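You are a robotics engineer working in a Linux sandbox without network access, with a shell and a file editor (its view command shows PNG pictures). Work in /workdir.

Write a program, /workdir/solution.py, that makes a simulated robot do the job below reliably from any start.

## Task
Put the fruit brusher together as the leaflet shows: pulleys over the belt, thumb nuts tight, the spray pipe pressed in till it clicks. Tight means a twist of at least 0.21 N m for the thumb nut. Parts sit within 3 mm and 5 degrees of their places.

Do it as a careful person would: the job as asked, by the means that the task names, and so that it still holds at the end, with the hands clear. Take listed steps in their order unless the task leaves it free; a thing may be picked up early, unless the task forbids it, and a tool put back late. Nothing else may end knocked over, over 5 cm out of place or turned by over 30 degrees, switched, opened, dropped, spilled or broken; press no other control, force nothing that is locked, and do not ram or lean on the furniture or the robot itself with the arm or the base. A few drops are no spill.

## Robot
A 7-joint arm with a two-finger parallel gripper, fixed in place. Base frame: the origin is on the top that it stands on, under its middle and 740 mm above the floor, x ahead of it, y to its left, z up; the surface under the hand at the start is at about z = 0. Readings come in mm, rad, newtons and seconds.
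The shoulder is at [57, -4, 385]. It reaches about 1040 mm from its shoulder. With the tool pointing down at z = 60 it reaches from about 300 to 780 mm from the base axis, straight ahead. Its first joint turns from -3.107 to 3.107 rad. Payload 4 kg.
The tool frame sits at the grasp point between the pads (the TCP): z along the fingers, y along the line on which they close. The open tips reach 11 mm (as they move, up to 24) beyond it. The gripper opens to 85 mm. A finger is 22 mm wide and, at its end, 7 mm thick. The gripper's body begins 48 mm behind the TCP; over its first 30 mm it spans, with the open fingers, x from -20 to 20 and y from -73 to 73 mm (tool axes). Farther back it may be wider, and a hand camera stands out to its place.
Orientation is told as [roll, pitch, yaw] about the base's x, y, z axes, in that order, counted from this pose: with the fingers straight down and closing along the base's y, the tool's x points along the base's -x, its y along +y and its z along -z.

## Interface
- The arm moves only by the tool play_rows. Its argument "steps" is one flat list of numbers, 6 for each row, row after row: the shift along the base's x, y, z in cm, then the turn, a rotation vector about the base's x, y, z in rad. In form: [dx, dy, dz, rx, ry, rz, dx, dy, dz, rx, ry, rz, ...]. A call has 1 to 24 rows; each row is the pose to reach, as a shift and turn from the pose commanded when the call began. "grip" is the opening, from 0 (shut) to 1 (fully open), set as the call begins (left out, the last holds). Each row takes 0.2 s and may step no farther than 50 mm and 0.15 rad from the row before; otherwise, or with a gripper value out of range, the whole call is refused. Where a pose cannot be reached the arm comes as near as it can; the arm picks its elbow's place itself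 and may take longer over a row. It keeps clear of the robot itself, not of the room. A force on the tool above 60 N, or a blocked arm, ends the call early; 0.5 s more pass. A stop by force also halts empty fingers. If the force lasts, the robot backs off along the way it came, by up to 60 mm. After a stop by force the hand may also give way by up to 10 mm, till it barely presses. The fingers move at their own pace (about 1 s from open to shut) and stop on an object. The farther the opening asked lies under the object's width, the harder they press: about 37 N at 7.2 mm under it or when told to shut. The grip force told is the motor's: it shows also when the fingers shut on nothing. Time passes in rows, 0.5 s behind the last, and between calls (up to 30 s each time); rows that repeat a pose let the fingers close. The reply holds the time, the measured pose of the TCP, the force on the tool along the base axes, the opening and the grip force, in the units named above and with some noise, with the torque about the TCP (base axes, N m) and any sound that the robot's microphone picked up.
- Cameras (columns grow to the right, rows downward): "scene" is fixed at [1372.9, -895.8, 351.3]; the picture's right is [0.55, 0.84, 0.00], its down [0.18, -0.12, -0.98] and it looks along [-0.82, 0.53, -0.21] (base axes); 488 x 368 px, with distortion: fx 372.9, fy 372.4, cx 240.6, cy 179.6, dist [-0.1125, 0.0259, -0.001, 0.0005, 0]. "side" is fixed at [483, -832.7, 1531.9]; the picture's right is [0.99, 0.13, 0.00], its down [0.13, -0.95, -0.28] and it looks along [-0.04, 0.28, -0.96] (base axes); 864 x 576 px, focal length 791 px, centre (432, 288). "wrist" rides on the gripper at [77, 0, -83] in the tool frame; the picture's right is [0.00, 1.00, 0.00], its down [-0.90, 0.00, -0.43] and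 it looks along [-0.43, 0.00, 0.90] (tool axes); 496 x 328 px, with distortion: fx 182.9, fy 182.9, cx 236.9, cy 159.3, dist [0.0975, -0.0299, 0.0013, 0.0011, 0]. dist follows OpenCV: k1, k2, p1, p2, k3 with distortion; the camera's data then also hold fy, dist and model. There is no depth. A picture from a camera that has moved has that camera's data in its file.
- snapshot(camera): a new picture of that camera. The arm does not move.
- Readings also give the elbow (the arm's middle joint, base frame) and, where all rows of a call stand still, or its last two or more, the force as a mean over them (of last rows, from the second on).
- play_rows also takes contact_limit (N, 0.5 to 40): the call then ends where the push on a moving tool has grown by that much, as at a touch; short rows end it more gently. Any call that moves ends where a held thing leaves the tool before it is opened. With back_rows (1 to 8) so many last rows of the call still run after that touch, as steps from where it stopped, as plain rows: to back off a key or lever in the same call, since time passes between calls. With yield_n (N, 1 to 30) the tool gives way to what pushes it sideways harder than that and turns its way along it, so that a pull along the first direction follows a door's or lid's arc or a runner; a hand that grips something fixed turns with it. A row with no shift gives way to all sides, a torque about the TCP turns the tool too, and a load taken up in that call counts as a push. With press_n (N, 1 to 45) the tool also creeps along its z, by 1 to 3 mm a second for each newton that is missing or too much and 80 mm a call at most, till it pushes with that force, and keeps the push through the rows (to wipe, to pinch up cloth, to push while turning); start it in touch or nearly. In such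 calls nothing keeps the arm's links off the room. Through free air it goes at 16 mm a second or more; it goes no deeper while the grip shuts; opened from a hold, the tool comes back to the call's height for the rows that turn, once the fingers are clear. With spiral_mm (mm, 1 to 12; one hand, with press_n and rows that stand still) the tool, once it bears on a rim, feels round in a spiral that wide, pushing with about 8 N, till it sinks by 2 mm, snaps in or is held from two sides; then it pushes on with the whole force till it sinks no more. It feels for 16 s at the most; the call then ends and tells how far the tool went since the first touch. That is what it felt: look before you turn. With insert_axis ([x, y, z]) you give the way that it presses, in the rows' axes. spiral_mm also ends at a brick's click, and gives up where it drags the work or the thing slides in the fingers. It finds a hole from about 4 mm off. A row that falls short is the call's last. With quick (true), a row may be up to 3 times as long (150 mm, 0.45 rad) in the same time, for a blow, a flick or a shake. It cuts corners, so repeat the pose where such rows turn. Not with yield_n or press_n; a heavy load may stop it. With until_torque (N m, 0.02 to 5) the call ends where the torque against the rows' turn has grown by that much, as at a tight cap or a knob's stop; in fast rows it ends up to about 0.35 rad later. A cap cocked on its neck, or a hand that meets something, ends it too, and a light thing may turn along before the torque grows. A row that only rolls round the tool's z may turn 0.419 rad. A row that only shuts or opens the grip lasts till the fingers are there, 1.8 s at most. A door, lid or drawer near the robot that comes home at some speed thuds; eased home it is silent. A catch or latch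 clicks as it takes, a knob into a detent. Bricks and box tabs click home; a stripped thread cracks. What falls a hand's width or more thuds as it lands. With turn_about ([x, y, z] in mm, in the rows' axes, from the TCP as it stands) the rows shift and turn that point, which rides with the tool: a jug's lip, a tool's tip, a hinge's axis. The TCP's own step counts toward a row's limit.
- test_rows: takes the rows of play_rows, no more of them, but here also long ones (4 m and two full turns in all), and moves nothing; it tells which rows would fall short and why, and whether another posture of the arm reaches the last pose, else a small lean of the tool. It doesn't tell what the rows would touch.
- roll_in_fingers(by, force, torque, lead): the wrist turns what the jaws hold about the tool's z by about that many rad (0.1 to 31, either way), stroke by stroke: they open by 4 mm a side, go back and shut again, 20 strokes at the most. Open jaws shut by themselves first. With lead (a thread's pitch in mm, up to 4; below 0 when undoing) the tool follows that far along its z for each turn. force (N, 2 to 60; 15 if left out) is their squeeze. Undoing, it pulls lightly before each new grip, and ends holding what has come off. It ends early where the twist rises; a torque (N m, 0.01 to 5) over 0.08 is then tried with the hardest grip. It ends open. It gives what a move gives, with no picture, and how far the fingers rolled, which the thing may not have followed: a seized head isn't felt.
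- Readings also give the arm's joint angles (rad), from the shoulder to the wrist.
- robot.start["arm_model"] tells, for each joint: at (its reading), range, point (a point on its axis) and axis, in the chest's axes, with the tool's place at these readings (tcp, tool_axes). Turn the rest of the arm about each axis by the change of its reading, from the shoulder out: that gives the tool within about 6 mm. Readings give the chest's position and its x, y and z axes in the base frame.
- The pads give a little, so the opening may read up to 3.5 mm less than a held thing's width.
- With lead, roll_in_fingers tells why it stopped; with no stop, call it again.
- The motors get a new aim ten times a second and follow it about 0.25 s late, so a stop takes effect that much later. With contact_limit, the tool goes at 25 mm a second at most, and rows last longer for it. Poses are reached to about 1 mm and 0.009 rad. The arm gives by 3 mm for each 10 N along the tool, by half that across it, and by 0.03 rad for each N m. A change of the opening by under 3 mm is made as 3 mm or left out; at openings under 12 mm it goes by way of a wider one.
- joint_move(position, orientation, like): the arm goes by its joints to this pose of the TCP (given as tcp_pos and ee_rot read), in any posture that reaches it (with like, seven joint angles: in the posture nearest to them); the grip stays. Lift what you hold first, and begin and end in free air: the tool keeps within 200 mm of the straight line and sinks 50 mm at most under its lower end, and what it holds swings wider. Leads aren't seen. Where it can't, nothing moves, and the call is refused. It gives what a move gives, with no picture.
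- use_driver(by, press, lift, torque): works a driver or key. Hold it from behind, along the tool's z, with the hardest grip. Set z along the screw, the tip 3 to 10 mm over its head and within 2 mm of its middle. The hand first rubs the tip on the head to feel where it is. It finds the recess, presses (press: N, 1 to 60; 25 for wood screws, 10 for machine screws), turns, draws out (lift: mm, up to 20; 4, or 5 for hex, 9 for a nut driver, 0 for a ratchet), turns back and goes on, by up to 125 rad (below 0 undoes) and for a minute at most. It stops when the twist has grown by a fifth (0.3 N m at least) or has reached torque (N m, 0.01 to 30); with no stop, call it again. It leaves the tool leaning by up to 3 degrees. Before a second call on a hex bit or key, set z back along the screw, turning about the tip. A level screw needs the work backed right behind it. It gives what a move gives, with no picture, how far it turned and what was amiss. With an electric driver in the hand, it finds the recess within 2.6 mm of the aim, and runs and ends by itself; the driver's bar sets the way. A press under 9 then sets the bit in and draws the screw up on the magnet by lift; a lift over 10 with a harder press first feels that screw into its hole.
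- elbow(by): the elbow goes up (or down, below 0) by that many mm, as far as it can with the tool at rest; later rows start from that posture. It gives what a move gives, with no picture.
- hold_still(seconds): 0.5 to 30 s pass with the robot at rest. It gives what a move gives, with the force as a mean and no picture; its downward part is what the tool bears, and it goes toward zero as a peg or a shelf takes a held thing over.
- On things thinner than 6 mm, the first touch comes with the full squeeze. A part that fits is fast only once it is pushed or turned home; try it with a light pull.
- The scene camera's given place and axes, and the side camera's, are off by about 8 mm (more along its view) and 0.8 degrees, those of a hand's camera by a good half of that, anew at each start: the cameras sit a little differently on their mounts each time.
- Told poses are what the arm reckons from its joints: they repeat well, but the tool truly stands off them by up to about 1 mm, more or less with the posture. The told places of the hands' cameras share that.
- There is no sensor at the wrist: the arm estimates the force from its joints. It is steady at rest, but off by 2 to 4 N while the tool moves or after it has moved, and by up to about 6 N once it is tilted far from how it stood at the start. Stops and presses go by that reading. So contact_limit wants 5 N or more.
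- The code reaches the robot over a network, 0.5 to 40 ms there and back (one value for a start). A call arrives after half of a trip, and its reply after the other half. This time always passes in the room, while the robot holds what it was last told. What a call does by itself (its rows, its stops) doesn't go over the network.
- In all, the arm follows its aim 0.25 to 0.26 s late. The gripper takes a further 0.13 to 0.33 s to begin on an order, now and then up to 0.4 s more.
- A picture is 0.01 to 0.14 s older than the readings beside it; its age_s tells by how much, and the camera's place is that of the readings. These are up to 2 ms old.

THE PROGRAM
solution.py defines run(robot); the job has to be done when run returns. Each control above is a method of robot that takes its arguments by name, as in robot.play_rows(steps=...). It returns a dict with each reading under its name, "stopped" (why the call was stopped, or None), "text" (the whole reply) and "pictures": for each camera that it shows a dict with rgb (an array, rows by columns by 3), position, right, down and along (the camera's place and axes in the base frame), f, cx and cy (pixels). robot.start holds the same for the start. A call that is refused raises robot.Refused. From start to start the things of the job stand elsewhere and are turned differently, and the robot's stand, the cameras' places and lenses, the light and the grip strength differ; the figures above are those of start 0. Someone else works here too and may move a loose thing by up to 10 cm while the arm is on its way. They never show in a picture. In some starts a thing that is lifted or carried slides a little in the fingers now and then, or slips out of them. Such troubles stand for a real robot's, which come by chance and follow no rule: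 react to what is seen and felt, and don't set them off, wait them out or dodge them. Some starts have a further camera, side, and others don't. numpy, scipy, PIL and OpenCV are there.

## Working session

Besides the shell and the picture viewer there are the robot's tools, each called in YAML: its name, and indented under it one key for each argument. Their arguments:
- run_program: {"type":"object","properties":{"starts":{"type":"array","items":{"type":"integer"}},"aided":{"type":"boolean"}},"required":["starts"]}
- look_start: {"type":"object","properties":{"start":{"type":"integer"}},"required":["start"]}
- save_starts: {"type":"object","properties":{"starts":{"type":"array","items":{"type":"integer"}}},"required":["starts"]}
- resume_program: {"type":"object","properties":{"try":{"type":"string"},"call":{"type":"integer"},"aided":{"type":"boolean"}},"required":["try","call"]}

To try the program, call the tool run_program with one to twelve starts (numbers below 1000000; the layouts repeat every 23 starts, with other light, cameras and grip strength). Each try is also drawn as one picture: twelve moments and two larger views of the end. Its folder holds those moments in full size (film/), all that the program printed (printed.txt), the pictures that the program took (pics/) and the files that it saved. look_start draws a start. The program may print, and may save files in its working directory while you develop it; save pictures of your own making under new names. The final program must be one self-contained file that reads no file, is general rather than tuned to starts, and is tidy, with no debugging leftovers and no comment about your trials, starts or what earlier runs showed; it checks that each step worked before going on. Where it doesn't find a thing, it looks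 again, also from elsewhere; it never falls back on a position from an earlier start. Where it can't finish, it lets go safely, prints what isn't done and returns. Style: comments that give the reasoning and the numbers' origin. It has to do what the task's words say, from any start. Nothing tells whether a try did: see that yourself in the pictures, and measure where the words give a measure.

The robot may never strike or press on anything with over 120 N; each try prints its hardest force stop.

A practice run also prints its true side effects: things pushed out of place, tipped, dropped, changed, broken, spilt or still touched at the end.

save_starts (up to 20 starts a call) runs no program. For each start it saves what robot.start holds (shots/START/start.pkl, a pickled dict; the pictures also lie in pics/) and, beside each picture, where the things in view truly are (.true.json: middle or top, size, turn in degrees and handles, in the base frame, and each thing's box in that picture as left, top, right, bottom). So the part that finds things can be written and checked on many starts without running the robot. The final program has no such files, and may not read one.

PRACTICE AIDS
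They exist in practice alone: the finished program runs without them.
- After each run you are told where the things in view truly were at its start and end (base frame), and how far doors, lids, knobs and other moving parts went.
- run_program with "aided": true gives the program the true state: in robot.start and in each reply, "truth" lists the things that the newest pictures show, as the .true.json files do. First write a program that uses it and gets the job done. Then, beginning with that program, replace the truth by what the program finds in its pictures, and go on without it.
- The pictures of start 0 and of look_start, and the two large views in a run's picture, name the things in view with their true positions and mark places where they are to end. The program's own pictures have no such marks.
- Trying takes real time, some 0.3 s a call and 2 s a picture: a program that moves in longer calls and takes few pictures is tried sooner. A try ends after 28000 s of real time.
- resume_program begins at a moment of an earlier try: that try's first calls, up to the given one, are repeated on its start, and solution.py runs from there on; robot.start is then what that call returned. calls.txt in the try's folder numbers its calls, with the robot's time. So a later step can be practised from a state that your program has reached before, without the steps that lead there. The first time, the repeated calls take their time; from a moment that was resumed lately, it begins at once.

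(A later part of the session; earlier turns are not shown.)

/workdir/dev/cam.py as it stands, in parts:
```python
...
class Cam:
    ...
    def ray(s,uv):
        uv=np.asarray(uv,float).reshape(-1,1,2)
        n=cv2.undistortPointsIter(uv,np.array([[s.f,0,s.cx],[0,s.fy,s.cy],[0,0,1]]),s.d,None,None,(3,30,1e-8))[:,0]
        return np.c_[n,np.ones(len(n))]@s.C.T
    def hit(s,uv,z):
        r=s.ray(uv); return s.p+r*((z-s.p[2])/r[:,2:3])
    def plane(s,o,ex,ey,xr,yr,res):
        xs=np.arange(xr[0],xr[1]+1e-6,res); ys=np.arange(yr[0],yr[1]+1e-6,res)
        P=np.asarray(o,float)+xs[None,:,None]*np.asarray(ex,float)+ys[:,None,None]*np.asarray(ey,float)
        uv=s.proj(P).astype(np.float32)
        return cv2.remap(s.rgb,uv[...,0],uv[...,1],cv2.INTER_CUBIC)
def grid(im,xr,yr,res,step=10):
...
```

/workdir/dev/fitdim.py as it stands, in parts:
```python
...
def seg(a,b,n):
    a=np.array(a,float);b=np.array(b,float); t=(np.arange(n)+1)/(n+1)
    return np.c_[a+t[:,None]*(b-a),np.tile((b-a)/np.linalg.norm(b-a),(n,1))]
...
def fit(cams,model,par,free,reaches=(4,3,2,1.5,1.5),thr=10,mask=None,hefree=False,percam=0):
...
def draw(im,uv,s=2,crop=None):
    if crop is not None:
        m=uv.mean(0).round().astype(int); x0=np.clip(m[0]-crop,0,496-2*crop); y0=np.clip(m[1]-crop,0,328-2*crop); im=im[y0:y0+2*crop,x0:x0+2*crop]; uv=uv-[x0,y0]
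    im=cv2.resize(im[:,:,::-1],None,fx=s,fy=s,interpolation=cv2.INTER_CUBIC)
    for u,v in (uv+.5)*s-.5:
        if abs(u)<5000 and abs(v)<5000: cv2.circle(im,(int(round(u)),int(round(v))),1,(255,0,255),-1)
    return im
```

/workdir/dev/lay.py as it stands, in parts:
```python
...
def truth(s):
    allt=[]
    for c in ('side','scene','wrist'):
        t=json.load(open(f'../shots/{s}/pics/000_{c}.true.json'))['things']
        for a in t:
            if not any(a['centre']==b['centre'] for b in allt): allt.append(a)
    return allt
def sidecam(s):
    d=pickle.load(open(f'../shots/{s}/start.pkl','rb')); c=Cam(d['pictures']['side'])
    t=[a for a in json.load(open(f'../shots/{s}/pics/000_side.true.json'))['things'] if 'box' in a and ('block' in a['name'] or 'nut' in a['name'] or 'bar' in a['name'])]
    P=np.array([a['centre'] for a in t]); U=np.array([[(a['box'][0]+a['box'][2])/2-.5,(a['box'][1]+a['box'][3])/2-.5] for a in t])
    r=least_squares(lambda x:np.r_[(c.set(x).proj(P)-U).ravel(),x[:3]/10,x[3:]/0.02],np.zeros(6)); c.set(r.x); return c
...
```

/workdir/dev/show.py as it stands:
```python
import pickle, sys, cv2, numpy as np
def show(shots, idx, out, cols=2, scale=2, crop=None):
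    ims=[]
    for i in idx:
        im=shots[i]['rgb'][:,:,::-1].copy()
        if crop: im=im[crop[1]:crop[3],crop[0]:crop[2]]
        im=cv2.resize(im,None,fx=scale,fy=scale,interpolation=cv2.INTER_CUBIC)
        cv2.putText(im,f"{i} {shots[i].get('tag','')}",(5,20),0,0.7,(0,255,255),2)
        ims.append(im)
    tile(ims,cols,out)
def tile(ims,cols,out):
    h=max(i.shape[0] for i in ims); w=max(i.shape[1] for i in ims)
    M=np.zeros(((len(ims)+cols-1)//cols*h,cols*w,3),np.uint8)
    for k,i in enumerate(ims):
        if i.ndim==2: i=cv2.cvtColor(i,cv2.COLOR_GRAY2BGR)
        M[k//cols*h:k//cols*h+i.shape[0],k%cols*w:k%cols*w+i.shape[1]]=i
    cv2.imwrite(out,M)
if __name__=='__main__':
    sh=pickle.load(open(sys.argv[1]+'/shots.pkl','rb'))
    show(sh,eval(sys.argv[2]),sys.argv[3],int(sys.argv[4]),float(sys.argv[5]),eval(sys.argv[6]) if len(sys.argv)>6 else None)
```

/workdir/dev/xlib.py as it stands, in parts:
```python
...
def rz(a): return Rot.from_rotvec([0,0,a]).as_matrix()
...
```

View /workdir/v/a.png

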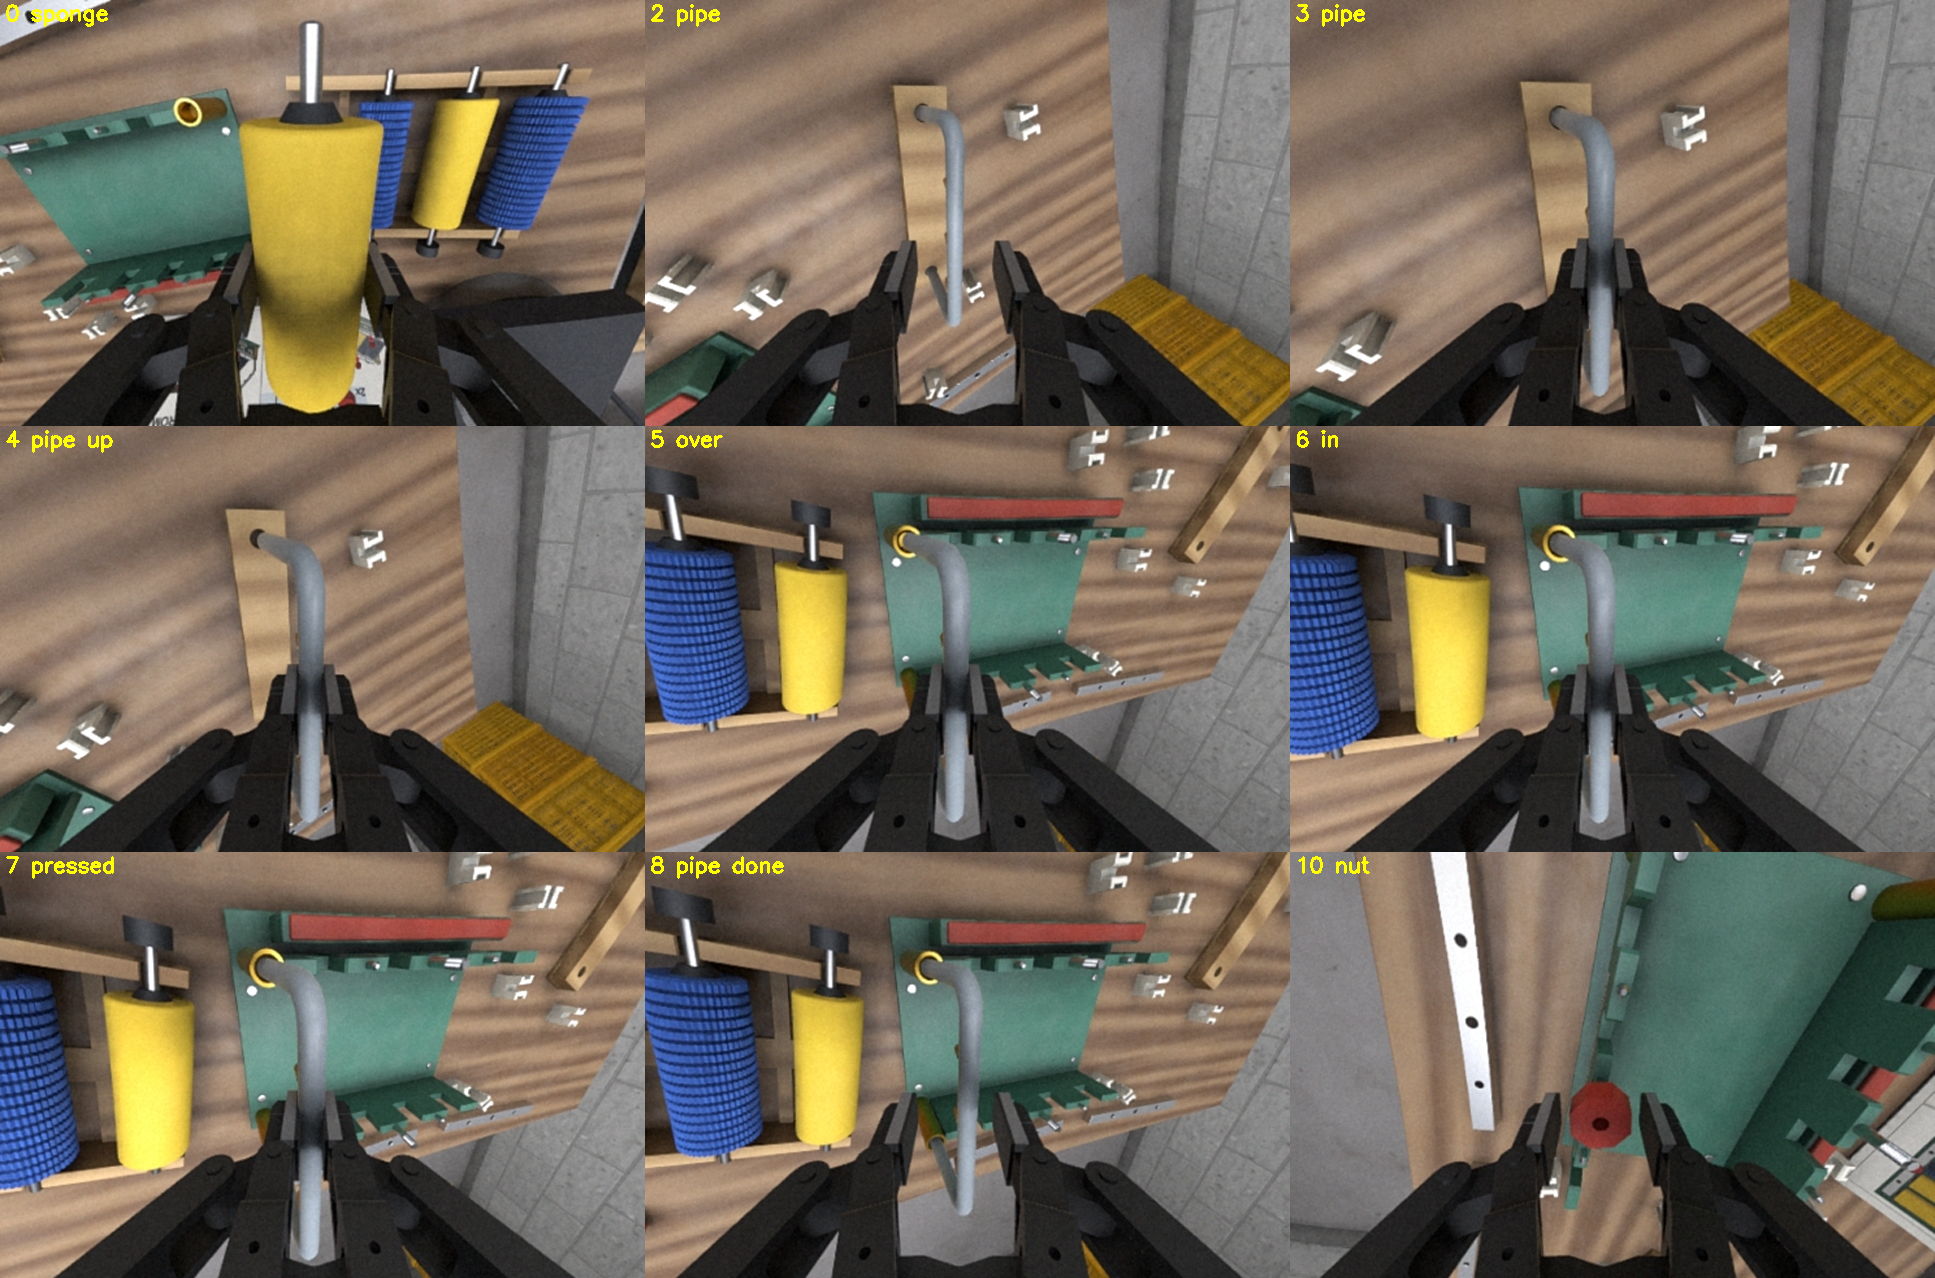

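View /workdir/v/b.png

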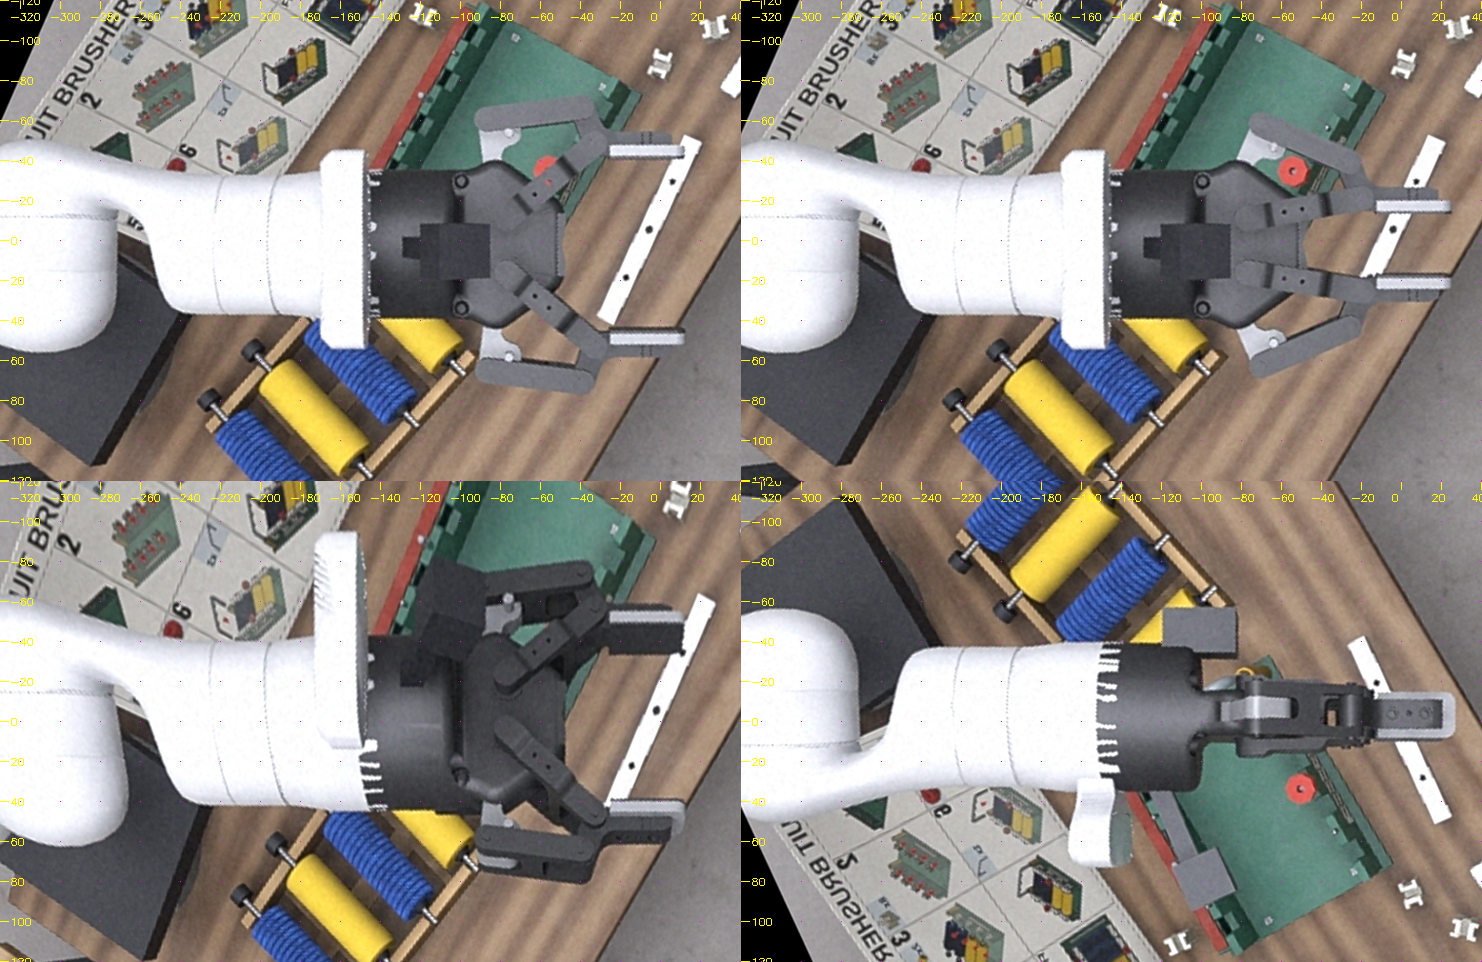

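```bash
cd /workdir/dev; python - <<'E'
import pickle,numpy as np
for s in list(range(25))+[46]:
    d=pickle.load(open(f'../shots/{s}/start.pkl','rb')); print(s,d['tcp_pos'],np.round(d['ee_rot'],2),np.round(d['joint angles'],2),d['chest position'])
print(d['arm_model'])
print({k:v for k,v in d['pictures']['wrist'].items() if k!='rgb'})
E
python - <<'E'
from cam import *
from show import tile
sh=pickle.load(open('/workdir/runs/008_start12/shots.pkl','rb'))
ims=[cv2.resize(sh[i]['rgb'][:,:,::-1],(744,492),interpolation=cv2.INTER_CUBIC) for i in (0,5,6,7,8,-1)]
tile(ims,2,'/workdir/v/a.png')
E
```

```text
0 [434.7, -326.1, 344.0] [0. 0. 0.] [-0.65  0.49  0.12  1.41 -0.06  1.24 -2.37] [0.0, 0.2, 384.9]
1 [507.7, 195.1, 292.4] [ 0. -0.  0.] [ 0.01  0.62 -0.65  1.52  0.4   1.14  2.4 ] [-0.2, 0.1, 384.8]
2 [428.1, 326.9, 331.3] [0. 0. 0.] [ 0.6   0.5  -0.19  1.44  0.1   1.2   2.34] [-0.1, 0.1, 384.8]
3 [507.2, 352.3, 285.4] [0. 0. 0.] [ 0.59  0.72 -0.15  1.21  0.1   1.22  2.4 ] [-0.1, -0.1, 384.7]
4 [449.3, 207.7, 286.1] [ 0.  0. -0.] [ 0.1   0.5  -0.57  1.7   0.31  1.03  2.37] [-0.1, 0.0, 384.8]
5 [420.7, 194.0, 372.5] [0. 0. 0.] [ 0.    0.35 -0.67  1.63  0.23  1.24  2.42] [0.1, 0.1, 385.0]
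6 [524.1, 144.0, 367.9] [ 0.  0. -0.] [-0.19  0.59 -0.85  1.38  0.44  1.37  2.47] [0.1, -0.0, 384.9]
7 [341.1, 296.4, 364.1] [ 0. -0.  0.] [ 0.78  0.28 -0.04  1.67  0.01  1.19  2.32] [-0.2, -0.1, 384.8]
8 [525.1, -59.9, 296.1] [ 0. -0.  0.] [ 0.46  0.61  0.95  1.62 -0.53  1.18 -2.53] [0.1, 0.0, 384.8]
9 [472.9, 139.8, 354.6] [0. 0. 0.] [-0.23  0.48 -0.83  1.58  0.36  1.25  2.48] [0.1, -0.0, 384.7]
10 [522.1, -151.5, 338.0] [ 0. -0.  0.] [ 0.18  0.56  0.81  1.48 -0.41  1.28 -2.46] [0.1, -0.0, 384.7]
11 [159.7, -430.2, 366.9] [0. 0. 0.] [-1.29  0.35  0.08  1.56 -0.03  1.24 -1.77] [-0.1, -0.1, 384.8]
12 [502.7, -36.7, 328.8] [ 0.  0. -0.] [ 0.46  0.47  0.81  1.65 -0.36  1.18 -2.71] [-0.0, 0.0, 384.9]
13 [326.8, -322.6, 304.1] [0. 0. 0.] [-0.84  0.36  0.06  1.76 -0.02  1.02 -2.23] [0.1, -0.1, 384.9]
14 [431.8, -16.1, 380.9] [ 0. -0.  0.] [ 2.1  -0.77  1.39  1.77  0.75  1.55  2.35] [-0.2, 0.1, 384.8]
15 [423.8, 177.9, 362.7] [0. 0. 0.] [-0.08  0.36 -0.73  1.66  0.25  1.22  2.44] [-0.0, -0.1, 384.8]
16 [561.0, -145.2, 301.8] [0. 0. 0.] [ 0.16  0.67  0.79  1.41 -0.48  1.26 -2.47] [0.1, -0.0, 384.7]
17 [422.5, -341.3, 310.6] [0. 0. 0.] [-0.7   0.52  0.09  1.47 -0.05  1.15 -2.34] [-0.1, -0.2, 385.0]
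18 [482.3, 95.1, 392.4] [0. 0. 0.] [-0.48  0.55 -1.15  1.5   0.5   1.42  2.45] [0.1, 0.1, 384.8]
19 [458.2, -291.8, 356.5] [-0.  0. -0.] [-0.45  0.48  0.3   1.4  -0.14  1.28 -2.39] [-0.0, -0.1, 384.8]
20 [397.8, 327.0, 320.4] [0. 0. 0.] [ 0.66  0.46 -0.16  1.55  0.08  1.14  2.31] [-0.1, 0.1, 384.8]
21 [418.7, -195.6, 287.8] [0. 0. 0.] [-0.12  0.39  0.52  1.83 -0.23  0.98 -2.41] [-0.0, 0.1, 384.7]
22 [530.0, -314.4, 291.5] [ 0. -0.  0.] [-0.38  0.71  0.42  1.24 -0.28  1.25 -2.35] [-0.0, 0.1, 384.8]
23 [498.7, 25.8, 355.6] [0. 0. 0.] [-0.54  0.51 -0.92  1.57  0.42  1.27  2.7 ] [0.3, 0.1, 384.6]
24 [542.1, 38.8, 315.2] [0. 0. 0.] [-0.48  0.69 -0.99  1.49  0.59  1.28  2.57] [-0.2, -0.1, 384.7]
46 [493.2, -95.8, 361.3] [ 0. -0. -0.] [ 0.3   0.42  0.76  1.58 -0.3   1.26 -2.63] [0.0, 0.1, 384.7]
{'at': [0.29636, 0.41591, 0.75939, 1.58179, -0.3002, 1.26222, -2.63213], 'range': [[-3.05433, 3.05433], [-2.19911, 2.19911], [-3.05433, 3.05433], [0.03491, 2.53073], [-3.05433, 3.05433], [-2.04204, 2.04204], [-3.05433, 3.05433]], 'point': [[60.0, 0.0, -128.3], [61.6, -5.1, 0.0], [144.7, 13.6, 192.5], [228.5, 44.0, 383.2], [404.2, -47.6, 318.2], [492.4, -96.8, 286.1], [492.9, -96.1, 118.7]], 'axis': [[0.0, 0.0, 1.0], [-0.292, 0.9564, 0.0], [-0.3864, -0.1179, -0.9148], [0.3906, 0.8775, -0.2781], [-0.8312, 0.466, 0.3031], [0.4901, 0.8717, 0.0039], [-0.0024, -0.0031, 1.0]], 'slides': [False, False, False, False, False, False, False], 'tcp': [493.2, -95.7, -23.4], 'tool_axes': [[-1.0, 0.0027, -0.0024], [0.0027, 1.0, 0.0031], [0.0024, 0.0031, -1.0]]}
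{'position': array([416.5, -95.6, 443.2]), 'right': array([0.0018, 1.    , 0.0048]), 'down': array([ 0.9013, -0.0038,  0.4333]), 'along': array([ 0.4333,  0.0035, -0.9013]), 'f': 182.9, 'cx': 236.9, 'cy': 159.3, 'fy': 182.9, 'dist': array([ 0.0975, -0.0299,  0.0013,  0.0011,  0.    ]), 'model': 'radial', 'age_s': 0.094}
```

View /workdir/v/a.png

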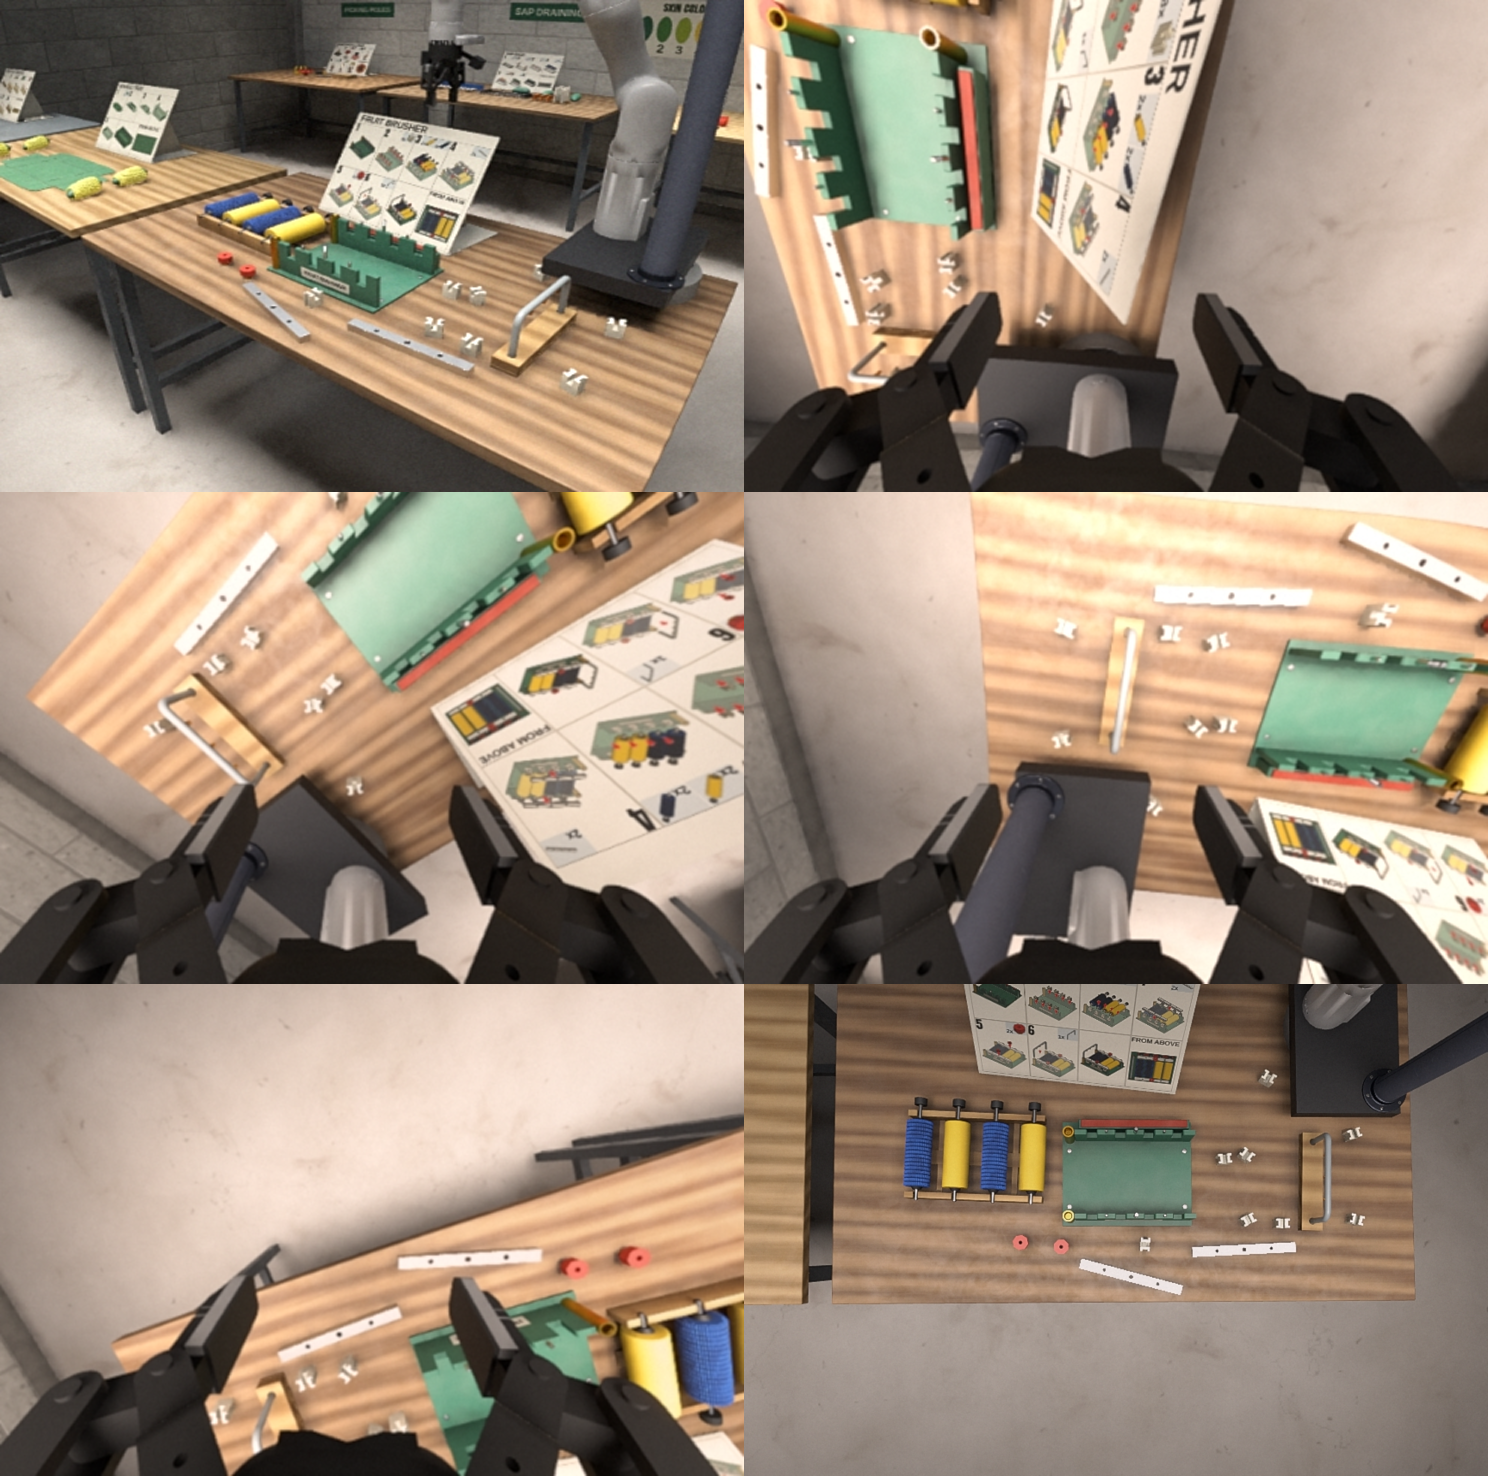

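```bash
cd /workdir/dev; cat > m4.py <<'E'
from fitdim import *
sh=pickle.load(open('../runs/008_start12/shots.pkl','rb'))
cams=[Cam(sh[i]) for i in (5,6,7)]
def tri(obs):
    A=0;b=0
    for c,uv in obs:
        r=c.ray(uv)[0]; r/=np.linalg.norm(r); M=np.eye(3)-np.outer(r,r); A=A+M; b=b+M@c.p
    return np.linalg.solve(A,b)
f=lambda u,v,i,j: ((u-744*i+.5)/1.5-.5,(v-492*j+.5)/1.5-.5)
print('corner +x+y top',tri([(cams[1],f(303,777,0,1)),(cams[2],f(1149,772,1,1))]))
print('corner +x-y top',tri([(cams[0],f(1176,372,1,0)),(cams[1],f(428,915,0,1))]))
print('pole foot',tri([(cams[0],f(1003,440,1,0)),(cams[2],f(1037,798,1,1))]))
print(cams[2].hit([f(1019,764,1,1),f(1016,775,1,1),f(1149,772,1,1),f(1149,782,1,1),f(1009,798,1,1),f(1064,798,1,1)],100))
from lay import sidecam,truth
print([a['centre'] for a in truth(12) if 'block' in a['name']])
ims=[]
for s in (12,18):
    c=sidecam(s)
    for z in (70,100): ims.append(grid(c.plane([0,0,z],[1,0,0],[0,-1,0],(-200,260),(-300,200),1),(-200,260),(-300,200),1,40))
ims=[np.clip(i*1.6,0,255).astype(np.uint8) for i in ims]
c=Cam(sh[0]); ims.append(cv2.resize(c.rgb[100:260,330:488,::-1],(460,500)))
sh=pickle.load(open('../runs/005_start0/shots.pkl','rb')); fp=pickle.load(open('fp.pkl','rb'))
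he=np.array([fp[f'h{i}'] for i in range(6)])*[1,1,1,.001,.001,.001]
cams=[Cam(s,he) for s in sh[1:]]
def leaf(p,eye):
    w,h,t=p['w'],p['h'],p['t']/1000; up=np.array([0,np.cos(t),np.sin(t)]); P=lambda u,v: np.array([u,0,0])+v*up
    return np.r_[seg(P(-w,0),P(w,0),40),seg(P(-w,h),P(w,h),40),seg(P(-w,0),P(-w,h),30),seg(P(w,0),P(w,h),30)],[]
par=dict(x=372,y=-110,z=0,yaw=-55,w=217,h=305,t=960)
par,I=fit(cams,leaf,par,list(par),reaches=(14,10,8,6,4,3,2,1.5,1.5),thr=8)
ims.append(draw(*I[0],s=1))
tile(ims,3,'../v/a.png')
t=par['t']/1000; R=rz(par['yaw']/1000)
cv2.imwrite('../v/b.png',grid(cams[0].plane([par['x'],par['y'],par['z']],R[:,0],-R@[0,np.cos(t),np.sin(t)],(-240,240),(-330,20),.5),(-240,240),(-330,20),.5,20))
E
python m4.py
```

```text
corner +x+y top [122.32 212.95  70.01]
corner +x-y top [ 122.8  -125.37  102.12]
pole foot [-54.   169.68 101.47]
[[-79.46 229.02 100.  ]
 [-83.99 210.17 100.  ]
 [115.32 232.52 100.  ]
 [117.8  215.53 100.  ]
 [-94.87 169.06 100.  ]
 [-10.31 175.54 100.  ]]
[[199.0, 425.0, 15.0], [248.0, 295.0, 15.0], [127.0, 433.0, 15.0], [201.0, 286.0, 15.0], [-31.0, 425.0, 15.0], [152.0, 119.0, 15.0], [417.0, 477.0, 15.0], [-30.0, 240.0, 15.0]]
365 med 0.472
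389 med 0.339
375 med 0.183
376 med 0.146
369 med 0.146
361 med 0.143
359 med 0.142
358 med 0.139
358 med 0.143
{'x': 359.24, 'y': -115.53, 'z': 4.76, 'yaw': -90.33, 'w': 210.02, 'h': 293.67, 't': 1047.78}
```

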